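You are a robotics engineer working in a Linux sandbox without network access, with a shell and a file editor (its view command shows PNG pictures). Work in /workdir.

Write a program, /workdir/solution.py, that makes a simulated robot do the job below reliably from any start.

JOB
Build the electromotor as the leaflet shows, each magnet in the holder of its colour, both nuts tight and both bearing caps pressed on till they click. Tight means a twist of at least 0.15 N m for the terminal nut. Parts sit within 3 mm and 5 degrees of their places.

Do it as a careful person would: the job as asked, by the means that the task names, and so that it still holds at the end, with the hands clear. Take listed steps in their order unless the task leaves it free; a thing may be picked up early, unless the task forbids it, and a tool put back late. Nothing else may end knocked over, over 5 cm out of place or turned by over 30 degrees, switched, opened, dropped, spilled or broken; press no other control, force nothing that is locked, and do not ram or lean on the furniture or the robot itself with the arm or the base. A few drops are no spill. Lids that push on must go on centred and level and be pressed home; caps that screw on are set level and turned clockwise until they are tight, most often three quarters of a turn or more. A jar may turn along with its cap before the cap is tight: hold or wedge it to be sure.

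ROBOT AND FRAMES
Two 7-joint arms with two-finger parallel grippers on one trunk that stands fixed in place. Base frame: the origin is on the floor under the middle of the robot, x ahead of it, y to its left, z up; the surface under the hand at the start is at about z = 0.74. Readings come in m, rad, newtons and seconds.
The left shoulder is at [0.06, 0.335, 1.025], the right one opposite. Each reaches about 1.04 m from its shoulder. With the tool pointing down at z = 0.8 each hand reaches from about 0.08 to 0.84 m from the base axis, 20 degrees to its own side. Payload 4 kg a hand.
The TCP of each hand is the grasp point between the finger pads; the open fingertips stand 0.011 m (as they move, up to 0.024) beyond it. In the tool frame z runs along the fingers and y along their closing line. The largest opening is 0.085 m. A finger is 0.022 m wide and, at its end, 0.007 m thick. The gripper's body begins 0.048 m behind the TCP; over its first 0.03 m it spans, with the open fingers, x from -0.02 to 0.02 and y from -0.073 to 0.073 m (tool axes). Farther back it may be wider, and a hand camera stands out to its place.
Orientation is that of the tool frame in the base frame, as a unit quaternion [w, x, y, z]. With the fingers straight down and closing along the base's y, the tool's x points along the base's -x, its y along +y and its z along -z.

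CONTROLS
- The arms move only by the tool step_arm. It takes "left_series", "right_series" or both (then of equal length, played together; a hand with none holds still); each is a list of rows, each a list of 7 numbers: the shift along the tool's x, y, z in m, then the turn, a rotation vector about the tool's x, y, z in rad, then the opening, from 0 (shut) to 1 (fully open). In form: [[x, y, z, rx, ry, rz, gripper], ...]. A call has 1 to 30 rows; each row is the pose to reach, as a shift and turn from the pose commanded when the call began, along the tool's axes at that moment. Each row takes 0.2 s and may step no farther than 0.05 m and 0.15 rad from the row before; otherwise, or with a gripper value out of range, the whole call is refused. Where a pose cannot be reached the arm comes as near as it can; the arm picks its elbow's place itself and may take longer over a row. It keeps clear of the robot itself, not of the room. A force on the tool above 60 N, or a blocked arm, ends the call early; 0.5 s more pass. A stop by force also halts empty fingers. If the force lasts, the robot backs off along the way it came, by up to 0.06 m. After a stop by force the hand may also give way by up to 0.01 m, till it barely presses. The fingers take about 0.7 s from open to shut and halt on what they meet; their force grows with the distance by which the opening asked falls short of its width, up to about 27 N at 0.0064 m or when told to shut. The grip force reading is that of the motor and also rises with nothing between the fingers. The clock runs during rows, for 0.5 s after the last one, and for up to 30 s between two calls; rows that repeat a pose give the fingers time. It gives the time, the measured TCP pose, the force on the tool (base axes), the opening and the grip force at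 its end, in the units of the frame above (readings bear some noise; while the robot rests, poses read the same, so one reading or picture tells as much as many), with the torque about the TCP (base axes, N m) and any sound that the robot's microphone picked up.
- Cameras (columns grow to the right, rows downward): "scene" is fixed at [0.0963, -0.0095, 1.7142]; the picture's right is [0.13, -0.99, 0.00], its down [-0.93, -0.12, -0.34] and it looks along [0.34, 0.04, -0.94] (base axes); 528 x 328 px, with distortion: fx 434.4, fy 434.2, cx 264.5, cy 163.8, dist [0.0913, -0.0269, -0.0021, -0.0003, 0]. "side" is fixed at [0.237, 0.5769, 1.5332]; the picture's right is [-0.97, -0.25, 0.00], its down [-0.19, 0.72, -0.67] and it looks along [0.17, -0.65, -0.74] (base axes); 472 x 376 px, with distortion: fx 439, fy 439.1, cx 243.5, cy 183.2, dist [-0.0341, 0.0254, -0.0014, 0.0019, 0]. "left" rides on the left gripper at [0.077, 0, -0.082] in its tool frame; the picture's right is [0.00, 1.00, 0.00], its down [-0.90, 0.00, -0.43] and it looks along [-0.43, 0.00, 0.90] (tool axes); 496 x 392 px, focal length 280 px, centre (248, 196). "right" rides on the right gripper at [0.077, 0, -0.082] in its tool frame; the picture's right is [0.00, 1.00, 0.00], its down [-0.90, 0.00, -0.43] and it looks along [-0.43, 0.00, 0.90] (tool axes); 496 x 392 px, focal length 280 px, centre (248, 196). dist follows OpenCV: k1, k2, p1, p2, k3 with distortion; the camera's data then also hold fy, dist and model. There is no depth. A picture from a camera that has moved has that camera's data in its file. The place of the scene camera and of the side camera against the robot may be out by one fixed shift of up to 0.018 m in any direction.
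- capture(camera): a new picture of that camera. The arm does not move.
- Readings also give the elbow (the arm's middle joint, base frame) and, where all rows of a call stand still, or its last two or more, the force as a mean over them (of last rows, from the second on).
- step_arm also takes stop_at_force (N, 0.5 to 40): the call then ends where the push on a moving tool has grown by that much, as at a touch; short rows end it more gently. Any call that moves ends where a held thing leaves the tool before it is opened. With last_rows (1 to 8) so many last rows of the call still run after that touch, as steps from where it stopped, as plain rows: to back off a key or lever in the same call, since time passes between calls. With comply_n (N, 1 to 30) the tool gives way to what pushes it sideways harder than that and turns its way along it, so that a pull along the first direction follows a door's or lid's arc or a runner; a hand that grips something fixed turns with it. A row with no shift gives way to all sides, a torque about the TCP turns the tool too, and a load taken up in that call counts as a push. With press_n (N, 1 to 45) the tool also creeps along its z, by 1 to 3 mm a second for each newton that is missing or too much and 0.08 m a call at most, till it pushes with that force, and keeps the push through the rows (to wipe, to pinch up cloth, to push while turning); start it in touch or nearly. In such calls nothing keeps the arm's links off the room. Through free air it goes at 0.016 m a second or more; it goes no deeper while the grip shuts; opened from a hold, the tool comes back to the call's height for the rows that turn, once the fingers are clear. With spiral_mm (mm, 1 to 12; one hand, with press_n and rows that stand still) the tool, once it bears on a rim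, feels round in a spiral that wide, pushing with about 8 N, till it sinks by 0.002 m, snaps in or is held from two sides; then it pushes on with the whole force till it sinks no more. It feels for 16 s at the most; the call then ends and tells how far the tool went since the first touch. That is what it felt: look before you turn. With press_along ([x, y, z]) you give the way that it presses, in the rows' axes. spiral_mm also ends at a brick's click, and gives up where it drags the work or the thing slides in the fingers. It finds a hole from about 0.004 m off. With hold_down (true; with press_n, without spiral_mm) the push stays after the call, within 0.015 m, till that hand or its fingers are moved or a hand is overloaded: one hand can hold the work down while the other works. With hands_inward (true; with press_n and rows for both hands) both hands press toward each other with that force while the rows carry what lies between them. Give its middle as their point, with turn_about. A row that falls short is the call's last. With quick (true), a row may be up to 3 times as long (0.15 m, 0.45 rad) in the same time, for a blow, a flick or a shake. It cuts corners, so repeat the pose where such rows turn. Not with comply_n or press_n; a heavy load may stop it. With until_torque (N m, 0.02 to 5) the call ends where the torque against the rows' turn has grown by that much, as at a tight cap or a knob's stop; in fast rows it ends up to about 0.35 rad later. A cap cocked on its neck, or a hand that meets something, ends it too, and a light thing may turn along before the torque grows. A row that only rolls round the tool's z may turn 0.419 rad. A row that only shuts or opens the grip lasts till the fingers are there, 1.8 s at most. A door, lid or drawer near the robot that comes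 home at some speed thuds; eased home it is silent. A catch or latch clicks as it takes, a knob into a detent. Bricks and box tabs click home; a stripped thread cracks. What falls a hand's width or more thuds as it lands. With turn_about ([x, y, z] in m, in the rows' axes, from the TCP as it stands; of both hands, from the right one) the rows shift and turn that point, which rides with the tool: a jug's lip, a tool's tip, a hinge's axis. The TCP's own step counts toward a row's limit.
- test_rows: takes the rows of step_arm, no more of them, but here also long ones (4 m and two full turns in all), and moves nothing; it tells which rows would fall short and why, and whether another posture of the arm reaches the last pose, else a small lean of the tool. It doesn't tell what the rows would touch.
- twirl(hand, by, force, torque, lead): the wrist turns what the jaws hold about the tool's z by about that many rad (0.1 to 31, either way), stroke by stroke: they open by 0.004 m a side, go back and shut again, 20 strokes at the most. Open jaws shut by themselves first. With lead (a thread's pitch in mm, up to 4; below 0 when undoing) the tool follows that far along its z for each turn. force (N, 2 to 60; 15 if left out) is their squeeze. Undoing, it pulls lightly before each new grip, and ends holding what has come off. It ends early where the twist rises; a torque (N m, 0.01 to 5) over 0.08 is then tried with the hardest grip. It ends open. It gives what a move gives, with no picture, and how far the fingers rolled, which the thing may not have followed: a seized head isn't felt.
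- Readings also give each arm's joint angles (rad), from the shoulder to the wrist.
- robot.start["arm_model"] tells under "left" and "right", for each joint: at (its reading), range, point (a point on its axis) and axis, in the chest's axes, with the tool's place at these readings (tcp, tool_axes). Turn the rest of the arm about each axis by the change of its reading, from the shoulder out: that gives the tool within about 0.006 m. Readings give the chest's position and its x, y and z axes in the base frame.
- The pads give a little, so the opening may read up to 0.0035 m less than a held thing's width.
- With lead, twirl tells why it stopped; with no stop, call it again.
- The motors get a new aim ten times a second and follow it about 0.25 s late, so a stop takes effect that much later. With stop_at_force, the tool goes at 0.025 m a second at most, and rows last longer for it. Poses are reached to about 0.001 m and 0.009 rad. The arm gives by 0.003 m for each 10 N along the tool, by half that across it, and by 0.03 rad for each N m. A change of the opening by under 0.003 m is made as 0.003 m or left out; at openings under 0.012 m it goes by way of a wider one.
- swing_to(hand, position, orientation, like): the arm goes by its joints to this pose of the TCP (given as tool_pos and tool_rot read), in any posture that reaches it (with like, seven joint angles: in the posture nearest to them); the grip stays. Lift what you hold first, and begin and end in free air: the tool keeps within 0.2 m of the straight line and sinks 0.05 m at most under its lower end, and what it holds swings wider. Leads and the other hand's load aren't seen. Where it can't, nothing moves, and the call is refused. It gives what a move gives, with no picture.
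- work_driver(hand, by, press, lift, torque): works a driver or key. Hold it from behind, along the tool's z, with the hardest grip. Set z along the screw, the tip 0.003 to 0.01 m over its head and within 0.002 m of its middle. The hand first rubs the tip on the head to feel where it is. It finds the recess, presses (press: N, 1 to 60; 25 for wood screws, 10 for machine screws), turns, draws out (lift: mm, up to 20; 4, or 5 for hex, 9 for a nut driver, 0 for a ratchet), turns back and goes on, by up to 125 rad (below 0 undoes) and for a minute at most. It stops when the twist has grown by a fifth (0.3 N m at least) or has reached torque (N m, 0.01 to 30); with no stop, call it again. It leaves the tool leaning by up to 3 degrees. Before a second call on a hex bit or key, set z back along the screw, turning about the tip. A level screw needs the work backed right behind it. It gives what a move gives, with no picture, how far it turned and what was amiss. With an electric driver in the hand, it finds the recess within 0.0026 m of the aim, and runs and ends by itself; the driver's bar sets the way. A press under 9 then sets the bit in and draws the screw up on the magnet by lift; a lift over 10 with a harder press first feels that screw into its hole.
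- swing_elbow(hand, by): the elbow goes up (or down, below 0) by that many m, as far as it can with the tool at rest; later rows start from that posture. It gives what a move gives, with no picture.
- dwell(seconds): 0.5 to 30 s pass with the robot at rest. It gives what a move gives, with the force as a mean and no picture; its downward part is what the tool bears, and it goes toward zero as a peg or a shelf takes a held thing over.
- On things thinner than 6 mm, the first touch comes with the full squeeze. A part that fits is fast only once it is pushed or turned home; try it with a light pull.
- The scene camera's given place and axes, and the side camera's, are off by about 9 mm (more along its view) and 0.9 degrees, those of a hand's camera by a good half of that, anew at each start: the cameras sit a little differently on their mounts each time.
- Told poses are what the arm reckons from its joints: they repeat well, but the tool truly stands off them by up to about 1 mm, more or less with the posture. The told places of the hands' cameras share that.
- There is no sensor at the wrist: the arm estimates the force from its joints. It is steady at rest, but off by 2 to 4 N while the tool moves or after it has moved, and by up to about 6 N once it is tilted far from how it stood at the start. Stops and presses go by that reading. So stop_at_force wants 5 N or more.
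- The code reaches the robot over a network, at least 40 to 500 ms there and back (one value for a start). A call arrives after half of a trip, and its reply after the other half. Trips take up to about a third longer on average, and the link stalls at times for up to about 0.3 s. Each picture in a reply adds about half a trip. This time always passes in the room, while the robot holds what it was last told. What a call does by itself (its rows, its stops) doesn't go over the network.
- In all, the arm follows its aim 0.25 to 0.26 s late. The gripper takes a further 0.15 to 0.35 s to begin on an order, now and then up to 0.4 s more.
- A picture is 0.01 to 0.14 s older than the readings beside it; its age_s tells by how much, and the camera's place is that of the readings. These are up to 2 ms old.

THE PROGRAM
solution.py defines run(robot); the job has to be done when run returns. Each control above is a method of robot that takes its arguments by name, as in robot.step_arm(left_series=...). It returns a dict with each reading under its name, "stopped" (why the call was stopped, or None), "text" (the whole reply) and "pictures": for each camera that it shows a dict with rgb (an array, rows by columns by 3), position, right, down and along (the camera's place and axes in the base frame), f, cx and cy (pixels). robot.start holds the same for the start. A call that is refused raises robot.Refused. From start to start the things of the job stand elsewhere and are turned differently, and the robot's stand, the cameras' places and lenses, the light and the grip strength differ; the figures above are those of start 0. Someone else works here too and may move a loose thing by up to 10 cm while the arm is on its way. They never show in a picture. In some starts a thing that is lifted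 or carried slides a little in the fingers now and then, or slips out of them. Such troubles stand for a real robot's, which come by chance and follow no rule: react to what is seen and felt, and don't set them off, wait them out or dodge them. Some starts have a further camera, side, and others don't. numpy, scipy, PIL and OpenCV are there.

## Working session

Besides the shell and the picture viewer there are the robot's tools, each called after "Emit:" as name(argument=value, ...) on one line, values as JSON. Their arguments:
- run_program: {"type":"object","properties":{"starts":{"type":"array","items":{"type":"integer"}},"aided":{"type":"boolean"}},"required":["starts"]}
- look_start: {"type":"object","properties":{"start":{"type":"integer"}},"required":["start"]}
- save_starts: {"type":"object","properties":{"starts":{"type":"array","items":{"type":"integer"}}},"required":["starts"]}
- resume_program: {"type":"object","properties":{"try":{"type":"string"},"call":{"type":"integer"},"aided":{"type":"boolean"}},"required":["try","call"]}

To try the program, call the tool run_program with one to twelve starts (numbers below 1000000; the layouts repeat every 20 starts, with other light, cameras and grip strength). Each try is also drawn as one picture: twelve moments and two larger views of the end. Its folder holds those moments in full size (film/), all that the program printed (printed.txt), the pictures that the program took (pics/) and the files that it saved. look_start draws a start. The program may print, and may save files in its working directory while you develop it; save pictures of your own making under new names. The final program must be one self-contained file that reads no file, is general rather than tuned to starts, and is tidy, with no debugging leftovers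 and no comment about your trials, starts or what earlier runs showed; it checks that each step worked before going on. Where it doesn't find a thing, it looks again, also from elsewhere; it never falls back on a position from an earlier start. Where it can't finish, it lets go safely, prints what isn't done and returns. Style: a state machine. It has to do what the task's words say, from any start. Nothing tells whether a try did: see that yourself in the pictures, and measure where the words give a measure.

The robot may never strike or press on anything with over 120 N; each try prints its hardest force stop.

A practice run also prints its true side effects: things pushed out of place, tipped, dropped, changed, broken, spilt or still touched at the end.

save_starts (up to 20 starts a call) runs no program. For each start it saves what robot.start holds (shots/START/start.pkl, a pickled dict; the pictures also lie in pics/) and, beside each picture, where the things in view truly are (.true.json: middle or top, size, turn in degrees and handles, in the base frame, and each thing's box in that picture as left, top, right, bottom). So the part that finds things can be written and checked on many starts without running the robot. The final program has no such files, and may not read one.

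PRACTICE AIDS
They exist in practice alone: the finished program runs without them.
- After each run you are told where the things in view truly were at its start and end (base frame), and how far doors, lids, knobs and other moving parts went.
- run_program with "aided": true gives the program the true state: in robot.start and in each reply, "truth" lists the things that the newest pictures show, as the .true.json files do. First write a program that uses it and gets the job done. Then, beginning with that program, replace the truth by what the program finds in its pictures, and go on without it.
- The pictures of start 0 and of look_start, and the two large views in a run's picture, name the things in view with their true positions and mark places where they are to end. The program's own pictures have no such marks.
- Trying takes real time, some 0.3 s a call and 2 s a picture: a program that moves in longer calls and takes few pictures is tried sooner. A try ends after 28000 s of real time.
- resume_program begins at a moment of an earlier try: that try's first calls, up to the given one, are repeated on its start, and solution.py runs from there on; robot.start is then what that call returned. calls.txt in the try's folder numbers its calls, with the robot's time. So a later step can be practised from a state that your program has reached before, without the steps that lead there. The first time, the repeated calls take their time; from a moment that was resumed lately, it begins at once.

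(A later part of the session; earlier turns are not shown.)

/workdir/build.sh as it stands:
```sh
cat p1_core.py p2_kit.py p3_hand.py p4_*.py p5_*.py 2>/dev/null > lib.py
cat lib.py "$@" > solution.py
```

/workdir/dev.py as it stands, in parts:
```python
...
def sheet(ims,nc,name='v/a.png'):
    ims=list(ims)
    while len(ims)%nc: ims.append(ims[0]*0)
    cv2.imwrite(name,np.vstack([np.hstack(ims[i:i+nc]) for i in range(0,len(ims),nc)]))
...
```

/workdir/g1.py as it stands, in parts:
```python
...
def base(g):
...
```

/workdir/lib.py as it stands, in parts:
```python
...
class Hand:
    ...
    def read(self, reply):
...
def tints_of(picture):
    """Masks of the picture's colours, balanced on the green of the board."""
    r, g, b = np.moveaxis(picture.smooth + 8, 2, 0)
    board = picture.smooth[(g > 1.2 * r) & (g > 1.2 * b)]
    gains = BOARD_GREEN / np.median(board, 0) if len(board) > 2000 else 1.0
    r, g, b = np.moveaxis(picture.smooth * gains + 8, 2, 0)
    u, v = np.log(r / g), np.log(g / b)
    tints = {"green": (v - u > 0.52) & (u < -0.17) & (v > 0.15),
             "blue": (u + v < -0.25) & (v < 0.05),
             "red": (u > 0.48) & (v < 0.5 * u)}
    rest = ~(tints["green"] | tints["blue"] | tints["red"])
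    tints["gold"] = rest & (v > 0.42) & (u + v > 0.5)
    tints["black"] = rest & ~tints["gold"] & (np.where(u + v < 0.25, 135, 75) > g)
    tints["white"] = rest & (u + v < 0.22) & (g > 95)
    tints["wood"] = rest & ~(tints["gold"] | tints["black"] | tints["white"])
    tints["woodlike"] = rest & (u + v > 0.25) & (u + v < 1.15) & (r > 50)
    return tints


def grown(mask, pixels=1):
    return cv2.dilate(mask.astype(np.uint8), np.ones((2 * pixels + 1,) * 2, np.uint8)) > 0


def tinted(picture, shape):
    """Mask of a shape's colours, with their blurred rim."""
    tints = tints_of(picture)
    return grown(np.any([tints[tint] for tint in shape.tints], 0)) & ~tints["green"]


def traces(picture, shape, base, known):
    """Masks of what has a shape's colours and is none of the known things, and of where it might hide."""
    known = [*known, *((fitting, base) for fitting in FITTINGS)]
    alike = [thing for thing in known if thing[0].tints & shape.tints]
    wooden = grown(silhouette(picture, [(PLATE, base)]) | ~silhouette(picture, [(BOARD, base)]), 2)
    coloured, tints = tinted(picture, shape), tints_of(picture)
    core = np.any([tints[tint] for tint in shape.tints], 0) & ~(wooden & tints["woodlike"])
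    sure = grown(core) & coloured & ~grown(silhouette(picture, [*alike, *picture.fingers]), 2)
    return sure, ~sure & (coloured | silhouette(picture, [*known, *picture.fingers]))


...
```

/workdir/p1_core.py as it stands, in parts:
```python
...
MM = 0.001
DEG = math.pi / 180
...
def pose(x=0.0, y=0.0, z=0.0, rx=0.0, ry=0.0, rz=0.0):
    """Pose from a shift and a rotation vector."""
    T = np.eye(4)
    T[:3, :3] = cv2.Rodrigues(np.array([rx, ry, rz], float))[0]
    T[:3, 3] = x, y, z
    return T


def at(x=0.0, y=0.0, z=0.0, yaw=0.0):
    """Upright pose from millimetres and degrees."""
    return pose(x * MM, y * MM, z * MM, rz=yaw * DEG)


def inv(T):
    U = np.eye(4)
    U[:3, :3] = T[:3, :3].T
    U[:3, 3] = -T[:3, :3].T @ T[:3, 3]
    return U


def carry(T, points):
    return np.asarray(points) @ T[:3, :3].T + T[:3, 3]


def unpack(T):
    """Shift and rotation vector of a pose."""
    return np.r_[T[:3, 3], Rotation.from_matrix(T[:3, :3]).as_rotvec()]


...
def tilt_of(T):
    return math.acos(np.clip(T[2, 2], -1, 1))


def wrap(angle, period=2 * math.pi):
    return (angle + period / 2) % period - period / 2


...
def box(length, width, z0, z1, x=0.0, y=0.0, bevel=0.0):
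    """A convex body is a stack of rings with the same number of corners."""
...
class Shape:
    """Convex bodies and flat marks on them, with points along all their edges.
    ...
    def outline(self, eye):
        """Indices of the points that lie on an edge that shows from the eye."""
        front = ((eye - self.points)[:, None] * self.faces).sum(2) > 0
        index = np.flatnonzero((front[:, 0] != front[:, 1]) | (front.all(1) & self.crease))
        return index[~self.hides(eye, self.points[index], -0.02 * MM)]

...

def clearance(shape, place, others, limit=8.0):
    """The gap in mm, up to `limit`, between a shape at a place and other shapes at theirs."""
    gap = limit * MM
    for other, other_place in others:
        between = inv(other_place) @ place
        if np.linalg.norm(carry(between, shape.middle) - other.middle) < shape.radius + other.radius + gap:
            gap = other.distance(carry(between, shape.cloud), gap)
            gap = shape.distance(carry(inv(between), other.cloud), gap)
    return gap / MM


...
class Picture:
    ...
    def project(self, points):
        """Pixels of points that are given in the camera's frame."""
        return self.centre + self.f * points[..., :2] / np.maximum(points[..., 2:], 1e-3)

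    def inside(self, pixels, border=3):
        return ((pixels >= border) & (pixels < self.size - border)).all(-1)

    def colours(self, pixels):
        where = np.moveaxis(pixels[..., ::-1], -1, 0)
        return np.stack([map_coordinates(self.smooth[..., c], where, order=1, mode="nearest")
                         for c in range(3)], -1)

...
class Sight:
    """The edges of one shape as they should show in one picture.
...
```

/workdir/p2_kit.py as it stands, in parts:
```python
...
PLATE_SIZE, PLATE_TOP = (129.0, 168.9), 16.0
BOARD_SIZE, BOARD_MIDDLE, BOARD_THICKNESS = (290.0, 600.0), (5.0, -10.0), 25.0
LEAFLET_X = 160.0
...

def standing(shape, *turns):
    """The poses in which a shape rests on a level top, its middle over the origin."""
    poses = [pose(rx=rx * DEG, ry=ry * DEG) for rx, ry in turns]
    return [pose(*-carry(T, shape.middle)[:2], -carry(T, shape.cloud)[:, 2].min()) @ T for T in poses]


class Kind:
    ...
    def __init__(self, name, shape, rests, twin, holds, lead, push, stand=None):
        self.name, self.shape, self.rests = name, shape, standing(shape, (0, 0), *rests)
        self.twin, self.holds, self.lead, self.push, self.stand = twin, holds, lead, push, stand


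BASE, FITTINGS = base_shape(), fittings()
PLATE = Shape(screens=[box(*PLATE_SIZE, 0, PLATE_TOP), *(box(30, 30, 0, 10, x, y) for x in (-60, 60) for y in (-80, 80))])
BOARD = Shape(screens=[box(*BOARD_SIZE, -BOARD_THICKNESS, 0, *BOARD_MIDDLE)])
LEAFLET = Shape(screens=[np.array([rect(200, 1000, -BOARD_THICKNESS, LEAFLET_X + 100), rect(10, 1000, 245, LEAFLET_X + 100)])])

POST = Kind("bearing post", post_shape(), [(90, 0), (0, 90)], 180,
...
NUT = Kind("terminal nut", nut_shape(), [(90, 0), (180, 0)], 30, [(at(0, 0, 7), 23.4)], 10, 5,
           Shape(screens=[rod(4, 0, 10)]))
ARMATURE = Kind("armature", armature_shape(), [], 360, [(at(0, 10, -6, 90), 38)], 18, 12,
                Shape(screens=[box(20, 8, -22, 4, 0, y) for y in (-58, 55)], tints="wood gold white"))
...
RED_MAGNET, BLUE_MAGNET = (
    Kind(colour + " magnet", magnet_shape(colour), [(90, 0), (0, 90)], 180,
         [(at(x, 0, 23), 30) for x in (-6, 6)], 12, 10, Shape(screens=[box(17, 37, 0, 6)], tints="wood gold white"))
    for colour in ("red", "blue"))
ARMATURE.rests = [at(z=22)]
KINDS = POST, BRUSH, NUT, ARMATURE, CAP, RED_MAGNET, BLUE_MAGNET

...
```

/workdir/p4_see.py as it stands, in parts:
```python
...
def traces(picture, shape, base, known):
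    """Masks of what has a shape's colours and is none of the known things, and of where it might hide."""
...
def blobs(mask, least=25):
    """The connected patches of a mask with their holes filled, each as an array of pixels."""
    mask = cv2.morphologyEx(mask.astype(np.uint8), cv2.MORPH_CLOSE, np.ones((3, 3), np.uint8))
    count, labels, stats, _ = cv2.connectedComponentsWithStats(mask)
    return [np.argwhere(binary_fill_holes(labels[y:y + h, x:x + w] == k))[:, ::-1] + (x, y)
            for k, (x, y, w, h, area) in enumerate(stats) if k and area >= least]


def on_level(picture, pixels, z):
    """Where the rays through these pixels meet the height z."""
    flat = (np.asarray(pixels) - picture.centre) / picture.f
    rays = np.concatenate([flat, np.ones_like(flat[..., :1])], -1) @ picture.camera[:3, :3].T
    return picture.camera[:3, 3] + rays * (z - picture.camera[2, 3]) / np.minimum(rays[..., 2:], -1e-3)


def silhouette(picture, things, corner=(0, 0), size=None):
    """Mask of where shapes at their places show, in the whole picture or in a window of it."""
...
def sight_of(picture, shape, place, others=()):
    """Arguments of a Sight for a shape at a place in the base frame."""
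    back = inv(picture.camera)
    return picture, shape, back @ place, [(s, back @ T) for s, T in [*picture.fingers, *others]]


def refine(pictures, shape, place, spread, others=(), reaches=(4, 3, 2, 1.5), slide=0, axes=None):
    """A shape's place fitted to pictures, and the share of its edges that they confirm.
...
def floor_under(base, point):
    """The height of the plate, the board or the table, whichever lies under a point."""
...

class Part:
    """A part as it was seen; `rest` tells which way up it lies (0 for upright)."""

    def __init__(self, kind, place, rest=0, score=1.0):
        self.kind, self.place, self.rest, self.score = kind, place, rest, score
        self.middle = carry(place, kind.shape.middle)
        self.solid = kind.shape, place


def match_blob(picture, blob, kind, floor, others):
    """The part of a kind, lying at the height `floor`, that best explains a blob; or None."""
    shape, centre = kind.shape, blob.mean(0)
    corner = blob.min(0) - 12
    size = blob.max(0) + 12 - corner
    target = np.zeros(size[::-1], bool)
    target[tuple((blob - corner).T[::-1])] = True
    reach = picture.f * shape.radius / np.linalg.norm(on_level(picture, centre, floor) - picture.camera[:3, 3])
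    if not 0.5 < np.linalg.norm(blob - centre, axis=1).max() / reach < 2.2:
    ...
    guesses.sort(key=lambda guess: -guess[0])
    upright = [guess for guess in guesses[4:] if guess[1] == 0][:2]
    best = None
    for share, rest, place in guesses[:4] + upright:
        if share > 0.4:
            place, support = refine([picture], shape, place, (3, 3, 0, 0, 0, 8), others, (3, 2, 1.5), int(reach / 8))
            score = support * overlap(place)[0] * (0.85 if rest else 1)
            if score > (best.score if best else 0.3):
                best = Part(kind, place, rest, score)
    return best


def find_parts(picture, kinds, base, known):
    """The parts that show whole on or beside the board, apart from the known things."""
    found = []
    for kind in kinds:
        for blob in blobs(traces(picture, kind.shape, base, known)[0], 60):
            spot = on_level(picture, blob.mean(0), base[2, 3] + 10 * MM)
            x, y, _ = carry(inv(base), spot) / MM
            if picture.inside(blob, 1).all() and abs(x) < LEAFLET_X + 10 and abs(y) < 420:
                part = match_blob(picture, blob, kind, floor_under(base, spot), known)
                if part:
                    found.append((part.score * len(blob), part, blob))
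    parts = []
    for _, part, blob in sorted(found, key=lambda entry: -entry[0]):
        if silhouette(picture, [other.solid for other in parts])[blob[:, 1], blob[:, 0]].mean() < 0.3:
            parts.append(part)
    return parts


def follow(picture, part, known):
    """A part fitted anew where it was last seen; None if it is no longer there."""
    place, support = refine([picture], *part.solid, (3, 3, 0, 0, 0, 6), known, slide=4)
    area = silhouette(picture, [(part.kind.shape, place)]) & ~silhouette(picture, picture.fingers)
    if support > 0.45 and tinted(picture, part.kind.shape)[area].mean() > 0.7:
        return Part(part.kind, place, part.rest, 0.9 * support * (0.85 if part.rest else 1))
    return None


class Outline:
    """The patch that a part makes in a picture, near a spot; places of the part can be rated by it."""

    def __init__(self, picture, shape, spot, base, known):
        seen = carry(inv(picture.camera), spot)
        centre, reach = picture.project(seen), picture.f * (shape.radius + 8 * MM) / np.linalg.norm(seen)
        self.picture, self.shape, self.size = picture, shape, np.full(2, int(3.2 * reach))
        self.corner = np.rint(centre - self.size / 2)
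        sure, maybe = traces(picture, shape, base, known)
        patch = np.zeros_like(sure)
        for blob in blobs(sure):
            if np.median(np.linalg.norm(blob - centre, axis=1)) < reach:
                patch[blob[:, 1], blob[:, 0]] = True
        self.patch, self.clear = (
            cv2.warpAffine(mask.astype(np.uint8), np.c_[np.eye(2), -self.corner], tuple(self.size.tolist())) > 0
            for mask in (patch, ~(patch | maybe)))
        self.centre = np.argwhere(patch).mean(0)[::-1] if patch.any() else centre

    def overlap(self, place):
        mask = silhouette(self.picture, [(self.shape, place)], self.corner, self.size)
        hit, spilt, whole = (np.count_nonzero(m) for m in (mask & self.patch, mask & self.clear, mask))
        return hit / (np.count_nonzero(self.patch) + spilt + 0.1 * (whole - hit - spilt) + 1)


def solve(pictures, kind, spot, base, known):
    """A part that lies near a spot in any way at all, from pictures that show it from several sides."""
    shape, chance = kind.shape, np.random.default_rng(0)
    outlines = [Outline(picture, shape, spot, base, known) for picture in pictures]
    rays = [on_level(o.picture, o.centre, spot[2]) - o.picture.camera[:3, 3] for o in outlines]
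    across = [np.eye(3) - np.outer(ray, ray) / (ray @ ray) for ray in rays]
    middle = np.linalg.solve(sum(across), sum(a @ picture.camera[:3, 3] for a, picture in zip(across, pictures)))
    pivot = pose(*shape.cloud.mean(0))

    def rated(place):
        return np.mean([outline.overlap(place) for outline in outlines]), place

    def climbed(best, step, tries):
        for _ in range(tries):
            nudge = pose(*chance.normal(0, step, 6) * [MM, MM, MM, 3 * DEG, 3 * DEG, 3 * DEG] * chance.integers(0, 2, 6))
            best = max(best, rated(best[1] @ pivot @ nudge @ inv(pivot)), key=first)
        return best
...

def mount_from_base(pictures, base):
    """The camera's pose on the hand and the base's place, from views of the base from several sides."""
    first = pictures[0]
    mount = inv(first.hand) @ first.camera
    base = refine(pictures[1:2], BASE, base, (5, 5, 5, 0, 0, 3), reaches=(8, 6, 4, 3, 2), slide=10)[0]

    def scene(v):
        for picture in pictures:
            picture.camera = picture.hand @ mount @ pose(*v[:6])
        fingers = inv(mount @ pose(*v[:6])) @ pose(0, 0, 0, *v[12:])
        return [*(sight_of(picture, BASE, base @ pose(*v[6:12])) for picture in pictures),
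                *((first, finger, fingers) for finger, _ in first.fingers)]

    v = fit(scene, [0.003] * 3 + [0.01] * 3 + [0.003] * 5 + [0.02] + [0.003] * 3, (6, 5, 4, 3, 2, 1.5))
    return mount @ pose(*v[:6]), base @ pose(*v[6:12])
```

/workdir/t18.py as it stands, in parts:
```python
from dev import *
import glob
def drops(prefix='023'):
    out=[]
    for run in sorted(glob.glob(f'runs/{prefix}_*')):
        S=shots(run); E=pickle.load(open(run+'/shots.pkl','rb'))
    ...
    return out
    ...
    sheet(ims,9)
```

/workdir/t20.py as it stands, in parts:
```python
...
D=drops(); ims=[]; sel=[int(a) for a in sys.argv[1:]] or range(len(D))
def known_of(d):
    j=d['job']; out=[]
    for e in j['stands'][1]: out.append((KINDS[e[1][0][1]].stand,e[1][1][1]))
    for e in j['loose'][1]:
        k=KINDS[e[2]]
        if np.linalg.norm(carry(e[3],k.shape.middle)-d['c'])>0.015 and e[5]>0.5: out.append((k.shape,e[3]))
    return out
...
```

View /workdir/v/a.png

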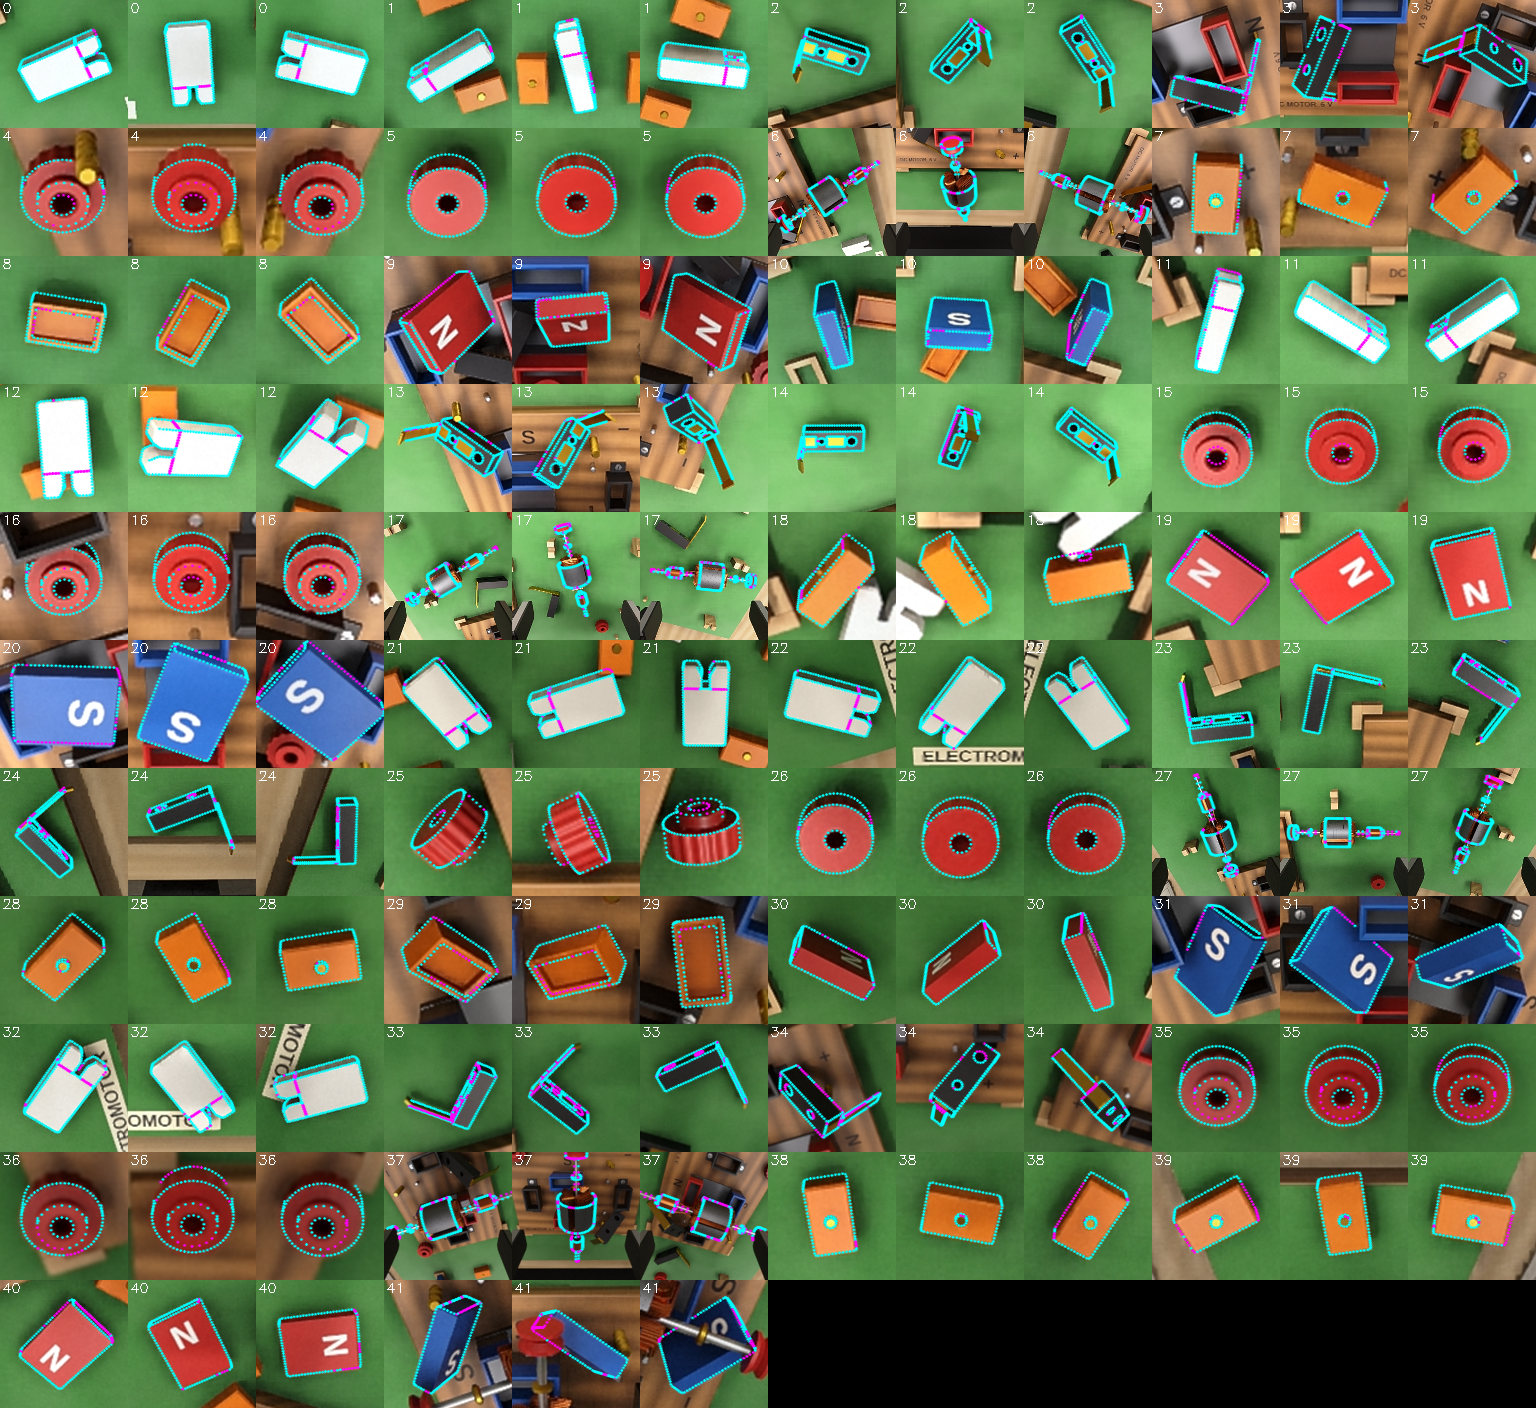

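```bash
cd /workdir && grep -h "refine find_base_again" runs/021_*/log.txt | awk '{print $NF}' | sort -n | head -5 | tr '\n' ' '; python3 - <<'E'
def sub(f,a,b):
    s=open(f).read(); assert s.count(a)==1,(f,a,s.count(a)); open(f,'w').write(s.replace(a,b))
def between(f,a,b,new):
    s=open(f).read(); i=s.index(a); j=s.index(b,i); open(f,'w').write(s[:i]+new+s[j:])
f='/workdir/p1_core.py'
sub(f,'''def wrap(angle''','''def straight(T, pivot=(0, 0, 0)):
    """A pose set upright by the least turn about one of its points."""
    axis = np.cross(T[:3, 2], [0, 0, 1])
    turn = axis * tilt_of(T) / max(np.linalg.norm(axis), 1e-9)
    return pose(*carry(T, pivot), *turn) @ pose(*-carry(T, pivot)) @ T


def wrap(angle''')
sub(f,'''def clearance(shape''','''def heights(things):
    """The heights of all corners of shapes at their places."""
    return np.concatenate([carry(place, corners)[:, 2] for shape, place in things for corners in shape.corners])


def clearance(shape''')
f='/workdir/p2_kit.py'
sub(f,'''BOARD = Shape(screens=[box(*BOARD_SIZE, -BOARD_THICKNESS, 0, *BOARD_MIDDLE)])
''','''BOARD = Shape(screens=[box(*BOARD_SIZE, -BOARD_THICKNESS, 0, *BOARD_MIDDLE)])
TABLE = Shape(screens=[box(800, 1400, -60, -BOARD_THICKNESS)])
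''')
sub(f,'''def standing(shape, *turns):
    """The poses in which a shape rests on a level top, its middle over the origin."""
    poses = [pose(rx=rx * DEG, ry=ry * DEG) for rx, ry in turns]
    return [pose(*-carry(T, shape.middle)[:2], -carry(T, shape.cloud)[:, 2].min()) @ T for T in poses]
''','''def resting(shape, turned):
    """The pose of a turned shape on a level top, its middle over the origin."""
    return pose(*-carry(turned, shape.middle)[:2], -heights([(shape, turned)]).min()) @ turned
''')
sub(f,'''        self.name, self.shape, self.rests = name, shape, standing(shape, (0, 0), *rests)
''','''        self.name, self.shape = name, shape
        self.rests = [resting(shape, pose(rx=rx * DEG, ry=ry * DEG)) for rx, ry in [(0, 0), *rests]]
''')
sub(f,"ARMATURE.rests = [at(z=22)]","ARMATURE.rests = [at(z=22)]\nLETTER = np.array([(5, y, z) for y in range(-4, 5) for z in range(22, 32)]) * MM")
f='/workdir/p4_see.py'
between(f,'class Part:','def match_blob','''class Part:
    """A part as it was seen; `score` tells how well the pictures bear it out, from 0 to 1."""

    def __init__(self, kind, place, score):
        self.kind, self.place, self.score = kind, place, score
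        self.middle = carry(place, kind.shape.middle)
        self.upright = tilt_of(place) < 6 * DEG
        self.solid = kind.shape, place


''')
sub(f,"best = Part(kind, place, rest, score)","best = Part(kind, place, score)")
sub(f,"return Part(part.kind, place, part.rest, 0.9 * support * (0.85 if part.rest else 1))","return Part(part.kind, place, 0.9 * support * (1 if part.upright else 0.85))")
between(f,'def find_parts','def follow','''def patches(picture, kind, base, known):
    """Blobs in a kind's colours on or beside the board, each with the point on the floor behind it."""
    for blob in blobs(traces(picture, kind.shape, base, known)[0], 60):
        spot = on_level(picture, blob.mean(0), base[2, 3] + 10 * MM)
        x, y, _ = carry(inv(base), spot) / MM
        if picture.inside(blob, 1).all() and abs(x) < LEAFLET_X + 30 and abs(y) < 450:
            yield blob, np.r_[spot[:2], floor_under(base, spot)]


def find_parts(picture, kinds, base, known):
    """The parts that show whole and lie on the level, apart from the known things."""
    found = []
    for kind in kinds:
        for blob, spot in patches(picture, kind, base, known):
            part = match_blob(picture, blob, kind, spot[2], [(BASE, base), *known])
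            if part:
                found.append((part.score * len(blob), part, blob))
    parts = []
    for _, part, blob in sorted(found, key=first, reverse=True):
        if silhouette(picture, [other.solid for other in parts])[blob[:, 1], blob[:, 0]].mean() < 0.3:
            parts.append(part)
    return parts


''')
between(f,'class Outline:','def mount_from_base','''class Outline:
    """The patch that a part makes in a picture, near a spot; places of the part can be rated by it."""

    def __init__(self, picture, shape, spot, base, known):
        seen = carry(inv(picture.camera), spot)
        centre, reach = picture.project(seen), picture.f * (shape.radius + 4 * MM) / np.linalg.norm(seen)
        sure, maybe = traces(picture, shape, base, known)
        pieces, patch = blobs(sure), np.zeros_like(sure)
        if pieces:
            centre = max(pieces, key=lambda blob: np.exp(-((blob - centre) ** 2).sum(1) / reach ** 2).sum()).mean(0)
        for blob in pieces:
            if np.median(np.linalg.norm(blob - centre, axis=1)) < 1.2 * reach:
                patch[blob[:, 1], blob[:, 0]] = True
        self.centre = np.argwhere(patch).mean(0)[::-1] if patch.any() else centre
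        self.picture, self.shape, self.size = picture, shape, np.full(2, int(3.4 * reach))
        self.corner = np.rint(self.centre - self.size / 2)
        self.patch, self.clear = (
            cv2.warpAffine(mask.astype(np.uint8), np.c_[np.eye(2), -self.corner], self.size.tolist()) > 0
            for mask in (patch, ~(patch | maybe)))

    def overlap(self, place):
        mask = silhouette(self.picture, [(self.shape, place)], self.corner, self.size)
        hit, spilt, whole = (np.count_nonzero(m) for m in (mask & self.patch, mask & self.clear, mask))
        return hit / (np.count_nonzero(self.patch) + spilt + 0.1 * (whole - hit - spilt) + 1)


def solve(pictures, kind, spot, base, known):
    """A part that lies near a spot in any way at all, from pictures that show it from several sides."""
    shape, chance = kind.shape, np.random.default_rng(0)
    outlines = [Outline(picture, shape, spot, base, known) for picture in pictures]
    eyes = [picture.camera[:3, 3] for picture in pictures]
    rays = [on_level(outline.picture, outline.centre, spot[2]) - eye for outline, eye in zip(outlines, eyes)]
    across = [np.eye(3) - np.outer(ray, ray) / (ray @ ray) for ray in rays]
    middle = np.linalg.solve(sum(across), sum(matrix @ eye for matrix, eye in zip(across, eyes)))
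    pivot = pose(*shape.cloud.mean(0))

    def rated(place):
        return np.mean([outline.overlap(place) for outline in outlines]), place

    def climbed(best, step, tries):
        for _ in range(tries):
            nudge = chance.normal(0, step, 6) * chance.integers(0, 2, 6) * ([MM] * 3 + [3 * DEG] * 3)
            best = max(best, rated(best[1] @ pivot @ pose(*nudge) @ inv(pivot)), key=first)
        return best

    crowd = [rated(pose(*middle, *turn) @ inv(pivot)) for turn in Rotation.random(700, chance).as_rotvec()]
    for keep, step, tries in (40, 5, 20), (14, 3, 40), (4, 1.5, 50):
        crowd = [climbed(best, step, tries) for best in sorted(crowd, key=first, reverse=True)[:keep]]
    solids, fits = [(BASE, base), *known], []
    for flip in math.pi * np.eye(4, 3):
        for _, place in crowd:
            place = climbed(rated(place @ pivot @ pose(0, 0, 0, *flip) @ inv(pivot)), 1.5, 40)[1]
            place, support = refine(pictures, shape, place, (3, 3, 3, 8, 8, 8), solids, (5, 4, 3, 2, 1.5))
            shown = sum(len(Sight(*sight_of(picture, shape, place, solids)).points) for picture in pictures)
            sunk = -clearance(shape, place, [(BOARD, base), (BASE, base)], -1.5) - 1.5
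            belief = math.sqrt(rated(place)[0]) / (1 + sunk / 4)
            fits.append((belief * support * (support * shown) ** 0.5, belief * support, place))
    _, score, place = max(fits, key=first)
    return Part(kind, settled(pictures, kind, place), score)


def settled(pictures, kind, place):
    """Of the poses that give a part the same outline, the one that is most fit to work with."""
    if kind in (NUT, ARMATURE):
        axis = np.array([0, kind is ARMATURE, kind is NUT])
        spun = [place @ pose(0, 0, 0, *axis * angle * DEG) for angle in range(360)]
        place = max(spun, key=lambda T: T[2, 2] - abs(T[2, 0]))
    if kind in (RED_MAGNET, BLUE_MAGNET):
        def paleness(T):
            views = [(picture, inv(picture.camera) @ T) for picture in pictures]
            return sum(picture.colours(picture.project(carry(seen, LETTER * np.sign(inv(seen)[0, 3]) ** np.eye(3)[0])))
                       [:, 1].mean() for picture, seen in views)

        place = max(place, place @ at(z=40) @ pose(rx=math.pi), key=paleness)
    return straight(place, kind.shape.middle) if tilt_of(place) < 5 * DEG and kind is not ARMATURE else place


def first(entry):
    return entry[0]


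''')
E
sh build.sh; sed -i 's/KINDS\[e\[2\]\]$/KINDS[e[2]]/' t20.py; python3 t20.py | awk '{printf "%s%s", $0, (NR%3?" | ":"\n")}' | cut -c1-200; python3 t20.py 18 15 39 >/dev/null; python3 -c "
import cv2; a=cv2.imread('/workdir/v/a.png')[:,:128*9]; cv2.imwrite('/workdir/v/a.png',cv2.resize(a,None,fx=1.4,fy=1.4,interpolation=cv2.INTER_CUBIC))"
```

```text
0.7 0.74 0.75 0.77 0.79 0 ing post s0.86 err 1.2 tilt 90/90 2.5s  | 1 ing post s0.78 err 1.1 tilt 90/90 2.6s  | 2 h holder s0.76 err 0.5 tilt 0/0 2.6s 
3 h holder s0.70 err 0.4 tilt 118/119 2.5s  | 4 inal nut s0.87 err 0.8 tilt 179/180 2.1s  | 5 inal nut s0.91 err 0.3 tilt 0/0 2.1s 
6 armature s0.63 err 1.7 tilt 67/112 3.8s  | 7 ring cap s0.78 err 1.0 tilt 0/0 1.7s  | 8 ring cap s0.86 err 0.9 tilt 177/180 1.7s 
9 d magnet s0.84 err 0.9 tilt 48/47 1.6s  | 10 e magnet s0.82 err 1.2 tilt 0/0 1.6s  | 11 ing post s0.80 err 0.9 tilt 90/90 2.4s 
12 ing post s0.82 err 0.7 tilt 67/66 2.7s  | 13 h holder s0.85 err 1.1 tilt 42/42 2.7s  | 14 h holder s0.77 err 1.0 tilt 0/0 2.5s 
15 inal nut s0.78 err 3.5 tilt 0/180 2.1s BAD | 16 inal nut s0.90 err 0.7 tilt 180/180 2.0s  | 17 armature s0.65 err 2.0 tilt 89/90 4.0s 
18 ring cap s0.68 err 2.5 tilt 91/90 1.8s  | 19 d magnet s0.75 err 1.7 tilt 91/90 1.7s  | 20 e magnet s0.70 err 0.5 tilt 90/90 1.7s 
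21 ing post s0.78 err 0.5 tilt 90/90 2.6s  | 22 ing post s0.81 err 0.6 tilt 90/90 2.7s  | 23 h holder s0.72 err 0.7 tilt 90/90 2.7s 
24 h holder s0.55 err 1.1 tilt 90/90 2.6s  | 25 inal nut s0.82 err 1.8 tilt 90/90 2.1s  | 26 inal nut s0.92 err 1.1 tilt 0/0 2.1s 
27 armature s0.68 err 1.5 tilt 89/90 3.9s  | 28 ring cap s0.87 err 1.1 tilt 0/0 1.9s  | 29 ring cap s0.75 err 0.6 tilt 160/158 1.9s 
30 d magnet s0.80 err 0.6 tilt 90/90 1.7s  | 31 e magnet s0.87 err 1.0 tilt 94/94 1.7s  | 32 ing post s0.80 err 0.6 tilt 90/90 2.6s 
33 h holder s0.27 err 20.9 tilt 20/90 2.6s BAD | 34 h holder s0.72 err 1.2 tilt 133/132 2.4s  | 35 inal nut s0.81 err 0.4 tilt 180/180 2.3s 
36 inal nut s0.84 err 1.0 tilt 179/180 2.1s  | 37 armature s0.11 err 37.6 tilt 142/94 4.2s BAD | 38 ring cap s0.86 err 1.0 tilt 0/0 1.9s 
39 ring cap s0.59 err 0.9 tilt 0/0 1.7s  | 40 d magnet s0.78 err 1.0 tilt 93/90 1.8s  | 41 e magnet s0.68 err 0.7 tilt 91/90 1.7s 
```

View /workdir/v/a.png

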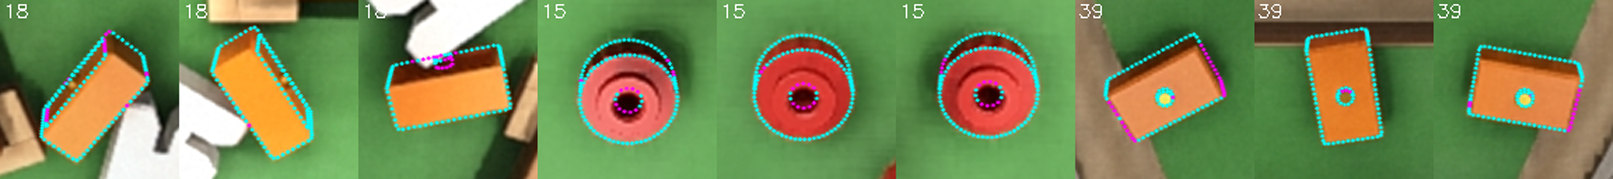

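```bash
cd /workdir && cat > t21.py <<'E'
from t18 import *
exec(open('t20.py').read().split('for n in sel')[0].split('import time')[1])
for n in sel:
    d=D[n]; k=d['kind']; rng=np.random.default_rng(n); spot=d['c']+rng.normal(0,0.004,3)
    for p in d['pics']:
        o=Outline(p,k.shape,spot,d['base'],known_of(d))
        im=cv2.warpAffine(p.rgb[...,::-1].copy(),np.c_[np.eye(2),-o.corner],o.size.tolist())
        m=np.zeros_like(im)+90; m[o.clear]=0; m[o.patch]=255
        ims+=[cv2.resize(im,(250,250)),cv2.resize(m,(250,250))]
sheet(ims,6)
E
python3 t21.py 33 37 24 15
```

```text
(no output)
```

View /workdir/v/a.png

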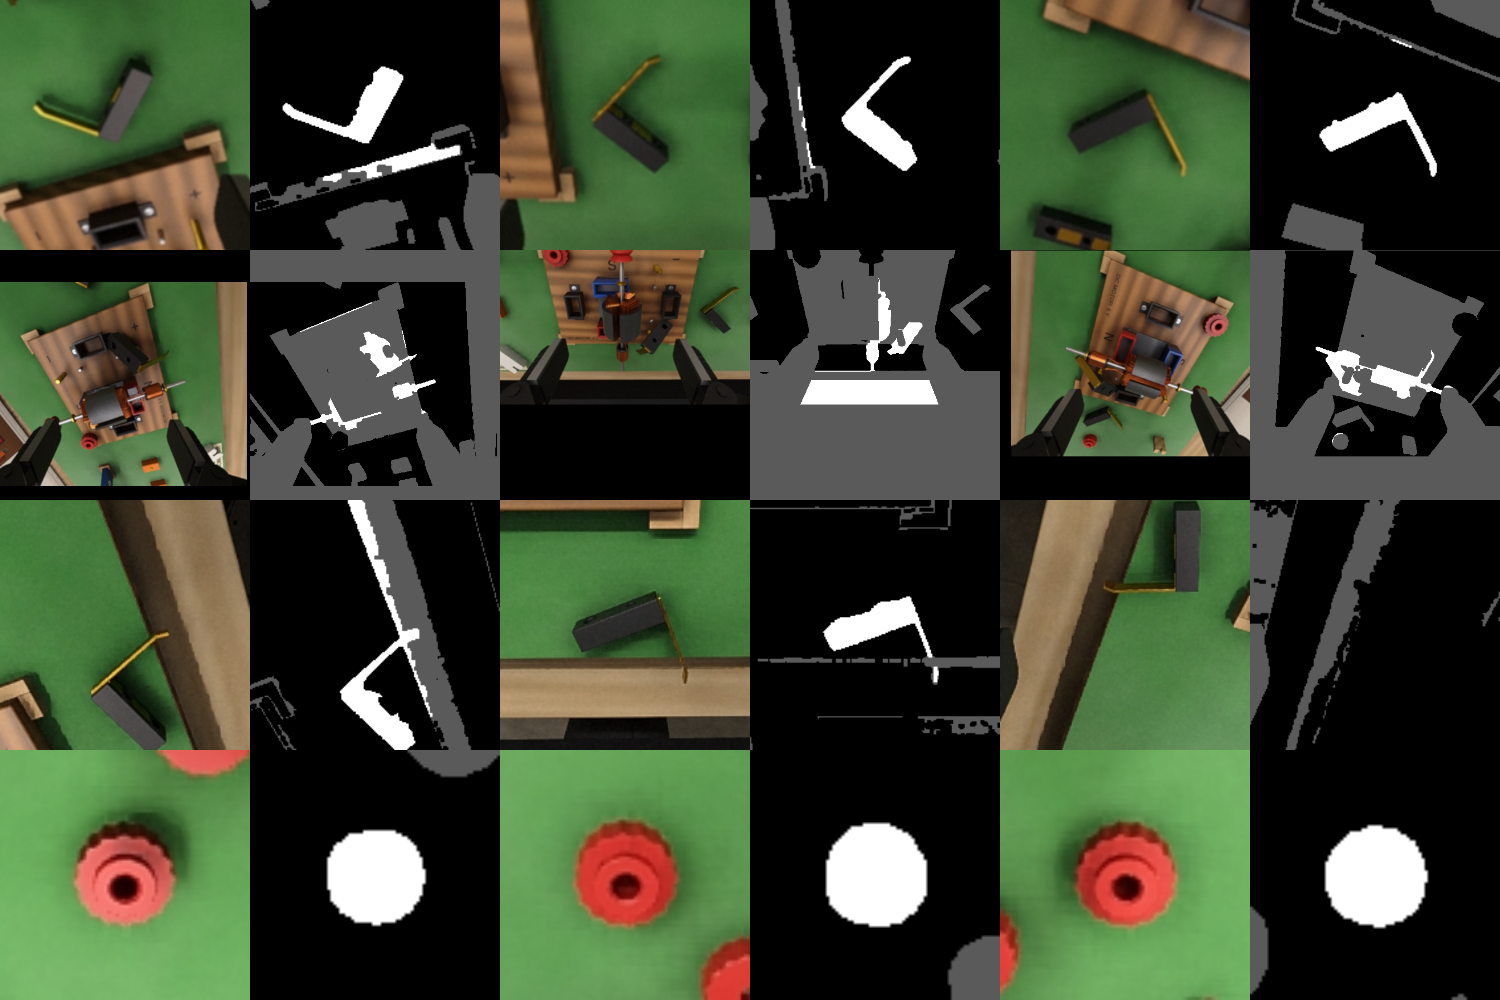

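```bash
cd /workdir && cat > ed.py <<'E'
def sub(f,a,b):
    s=open(f).read(); assert s.count(a)==1,(f,a,s.count(a)); open(f,'w').write(s.replace(a,b))
def between(f,a,b,new):
    s=open(f).read(); i=s.index(a); j=s.index(b,i); open(f,'w').write(s[:i]+new+s[j:])
P1,P2,P3,P4,P5='p1_core.py','p2_kit.py','p3_hand.py','p4_see.py','p5_job.py'
E
python3 - <<'E'
from ed import *
sub(P2,'''TABLE = Shape(''','''PLATE_FACE = Shape(screens=[box(*PLATE_SIZE, PLATE_TOP - 0.1, PLATE_TOP)])
BOARD_FACE = Shape(screens=[box(*BOARD_SIZE, -0.1, 0, *BOARD_MIDDLE)])
TABLE = Shape(''')
sub(P4,'''(r > 50)
''','''(r > 50)
    tints["dark"] = rest & (g < 75)
''')
between(P4,'    wooden = grown(','    sure = grown(core)','''    plate, plate_face, board_face = (silhouette(picture, [(flat, base)]) for flat in (PLATE, PLATE_FACE, BOARD_FACE))
    wooden, shady = grown(plate | ~board_face, 2), grown(plate & ~plate_face | ~board_face, 3)
    coloured, tints = tinted(picture, shape), tints_of(picture)
    core = np.any([tints[tint] for tint in shape.tints], 0) & ~(wooden & tints["woodlike"] | shady & tints["dark"])
''')
sub(P4,'''    crowd = [rated(pose(*middle, *turn) @ inv(pivot)) for turn in Rotation.random(700, chance).as_rotvec()]
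    for keep, step, tries in (40, 5, 20), (14, 3, 40), (4, 1.5, 50):''','''    crowd = [rated(pose(*chance.normal(middle, shape.radius / 8), *turn) @ inv(pivot))
             for turn in Rotation.random(1200, chance).as_rotvec()]
    for keep, step, tries in (50, 5, 30), (16, 3, 50), (4, 1.5, 60):''')
E
sh build.sh; sed 's/^            fits.append(.*/&; print(round(tilt_of(place)\/DEG), round(support,2), shown, round(sunk,1), round(rated(place)[0],2))/' lib.py > /tmp/lib.py; cp lib.py /tmp/lib_keep.py; cp /tmp/lib.py lib.py; python3 t20.py 15 | paste - - - -; cp /tmp/lib_keep.py lib.py; python3 t20.py 33 37 24 3 34 39 6
```

```text
28 0.69 348 0.9 0.93	28 0.68 338 1.3 0.93	22 0.64 340 1.3 0.93	151 0.64 415 0.0 0.93
24 0.66 318 1.3 0.93	39 0.6 368 1.1 0.91	18 0.66 352 1.4 0.92	149 0.61 420 0.0 0.93
151 0.64 414 0.0 0.93	141 0.57 424 0.9 0.91	162 0.58 428 0.0 0.92	27 0.68 332 1.4 0.92
149 0.61 422 0.0 0.93	141 0.57 424 0.9 0.91	162 0.58 428 0.0 0.92	27 0.68 334 1.3 0.93
15 inal nut s0.62 err 3.1 tilt 151/180 2.5s BAD			
33 h holder s0.59 err 0.9 tilt 88/90 3.2s 
37 armature s0.07 err 47.0 tilt 70/94 5.4s BAD
24 h holder s0.74 err 1.1 tilt 90/90 3.2s 
3 h holder s0.71 err 0.5 tilt 118/119 3.1s 
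34 h holder s0.73 err 1.2 tilt 133/132 3.1s 
39 ring cap s0.77 err 0.9 tilt 0/0 2.2s 
6 armature s0.65 err 1.7 tilt 67/112 4.9s 
```

```bash
cd /workdir && python3 - <<'E'
from ed import *
sub(P4,"for mask in (patch, ~(patch | maybe)))","for mask in (patch & ~grown(~(patch | maybe)), ~(patch | sure | maybe)))")
between(P4,"    for keep, step, tries in (50","    _, score, place = max(fits",'''    for keep, step, tries in (50, 5, 30), (16, 3, 50), (3, 1.5, 60):
        crowd = [climbed(best, step, tries) for best in sorted(crowd, key=first, reverse=True)[:keep]]
    flips = [pivot @ pose(0, 0, 0, *turn) @ inv(pivot) for turn in math.pi * np.eye(4, 3)]
    guesses = [climbed(rated(place @ flip), 1.5, 40)[1] for _, place in crowd for flip in flips]
    solids, fits = [(BASE, base), *known], []
    for guess in guesses + [levelled(guess, shape) for guess in guesses]:
        place, support = refine(pictures, shape, guess, (3, 3, 3, 8, 8, 8), solids, (5, 4, 3, 2, 1.5))
        shown = sum(len(Sight(*sight_of(picture, shape, place, solids)).points) for picture in pictures)
        sunk = -clearance(shape, place, [(BOARD, base), (BASE, base)], -1.5) - 1.5
        score = support * math.sqrt(rated(place)[0]) / (1 + sunk / 4)
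        fits.append((score * math.sqrt(support * shown), score, place))
''')
between(P4,"def settled(","def first(",'''def levelled(place, shape):
    """A shape's place, turned about its middle till its steepest axis stands upright."""
    steepest = max([*place[:3, :3].T, *-place[:3, :3].T], key=lambda axis: axis[2])
    return righting(steepest, carry(place, shape.middle)) @ place


def settled(pictures, kind, place):
    """Of the poses that give a part the same outline, the one to work with."""
    if kind in (NUT, ARMATURE):
        axis = np.array([0, kind is ARMATURE, kind is NUT])
        spun = [place @ pose(0, 0, 0, *axis * angle * DEG) for angle in range(360)]
        place = max(spun, key=lambda T: T[2, 2] - abs(T[2, 0]))
    if kind in (RED_MAGNET, BLUE_MAGNET):
        def paleness(picture, T):
            seen = inv(picture.camera) @ T
            letter = LETTER * [np.sign(inv(seen)[0, 3]), 1, 1]
            return picture.colours(picture.project(carry(seen, letter)))[:, 1].mean()

        place = max(place, place @ at(z=40) @ pose(rx=math.pi), key=lambda T: sum(paleness(p, T) for p in pictures))
    level = levelled(place, kind.shape)
    return level if np.linalg.norm(unpack(inv(level) @ place)[3:]) < (2 if kind is ARMATURE else 5) * DEG else place


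''')
between(P1,"def straight(","def wrap(",'''def righting(direction, pivot):
    """The least turn about a point that makes a direction point up."""
    axis = np.cross(direction, [0, 0, 1])
    turn = axis * math.acos(np.clip(direction[2], -1, 1)) / max(np.linalg.norm(axis), 1e-9)
    return pose(*pivot, *turn) @ pose(*-pivot)


def straight(T):
    return righting(T[:3, 2], T[:3, 3]) @ T


''')
E
sh build.sh; python3 t20.py | awk '{printf "%s%s", $0, (NR%3?" | ":"\n")}' | cut -c1-200
```

```text
0 ing post s0.86 err 1.2 tilt 90/90 3.7s  | 1 ing post s0.78 err 1.1 tilt 90/90 3.9s  | 2 h holder s0.78 err 0.5 tilt 0/0 3.9s 
3 h holder s0.71 err 0.5 tilt 118/119 3.9s  | 4 inal nut s0.88 err 0.7 tilt 180/180 3.1s  | 5 inal nut s0.91 err 0.3 tilt 0/0 3.0s 
6 armature s0.65 err 1.7 tilt 67/112 5.7s  | 7 ring cap s0.81 err 1.0 tilt 0/0 2.6s  | 8 ring cap s0.89 err 0.9 tilt 180/180 2.5s 
9 d magnet s0.85 err 0.9 tilt 48/47 2.6s  | 10 e magnet s0.82 err 1.2 tilt 0/0 2.4s  | 11 ing post s0.80 err 0.9 tilt 90/90 4.1s 
12 ing post s0.83 err 0.7 tilt 67/66 3.9s  | 13 h holder s0.85 err 1.1 tilt 42/42 3.8s  | 14 h holder s0.75 err 1.0 tilt 0/0 3.7s 
15 inal nut s0.86 err 1.2 tilt 180/180 3.0s  | 16 inal nut s0.91 err 0.7 tilt 180/180 3.0s  | 17 armature s0.68 err 2.0 tilt 90/90 5.3s 
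18 ring cap s0.88 err 2.5 tilt 90/90 2.4s  | 19 d magnet s0.74 err 1.7 tilt 90/90 2.4s  | 20 e magnet s0.71 err 0.5 tilt 90/90 2.5s 
21 ing post s0.79 err 0.5 tilt 90/90 3.8s  | 22 ing post s0.81 err 0.6 tilt 90/90 3.8s  | 23 h holder s0.72 err 0.7 tilt 90/90 3.7s 
24 h holder s0.72 err 1.2 tilt 90/90 4.1s  | 25 inal nut s0.81 err 1.8 tilt 90/90 3.3s  | 26 inal nut s0.92 err 1.1 tilt 0/0 3.1s 
27 armature s0.71 err 1.5 tilt 90/90 5.7s  | 28 ring cap s0.91 err 1.1 tilt 0/0 2.6s  | 29 ring cap s0.76 err 0.6 tilt 161/158 2.7s 
30 d magnet s0.79 err 0.5 tilt 90/90 2.4s  | 31 e magnet s0.88 err 1.0 tilt 94/94 2.4s  | 32 ing post s0.80 err 0.6 tilt 90/90 3.6s 
33 h holder s0.61 err 0.9 tilt 90/90 3.7s  | 34 h holder s0.73 err 1.2 tilt 133/132 3.8s  | 35 inal nut s0.81 err 0.4 tilt 180/180 3.0s 
36 inal nut s0.87 err 1.0 tilt 180/180 3.0s  | 37 armature s0.07 err 27.0 tilt 84/94 5.6s BAD | 38 ring cap s0.89 err 1.0 tilt 0/0 2.7s 
39 ring cap s0.77 err 0.9 tilt 0/0 2.6s  | 40 d magnet s0.79 err 1.0 tilt 90/90 2.7s  | 41 e magnet s0.68 err 0.7 tilt 91/90 2.6s 
```

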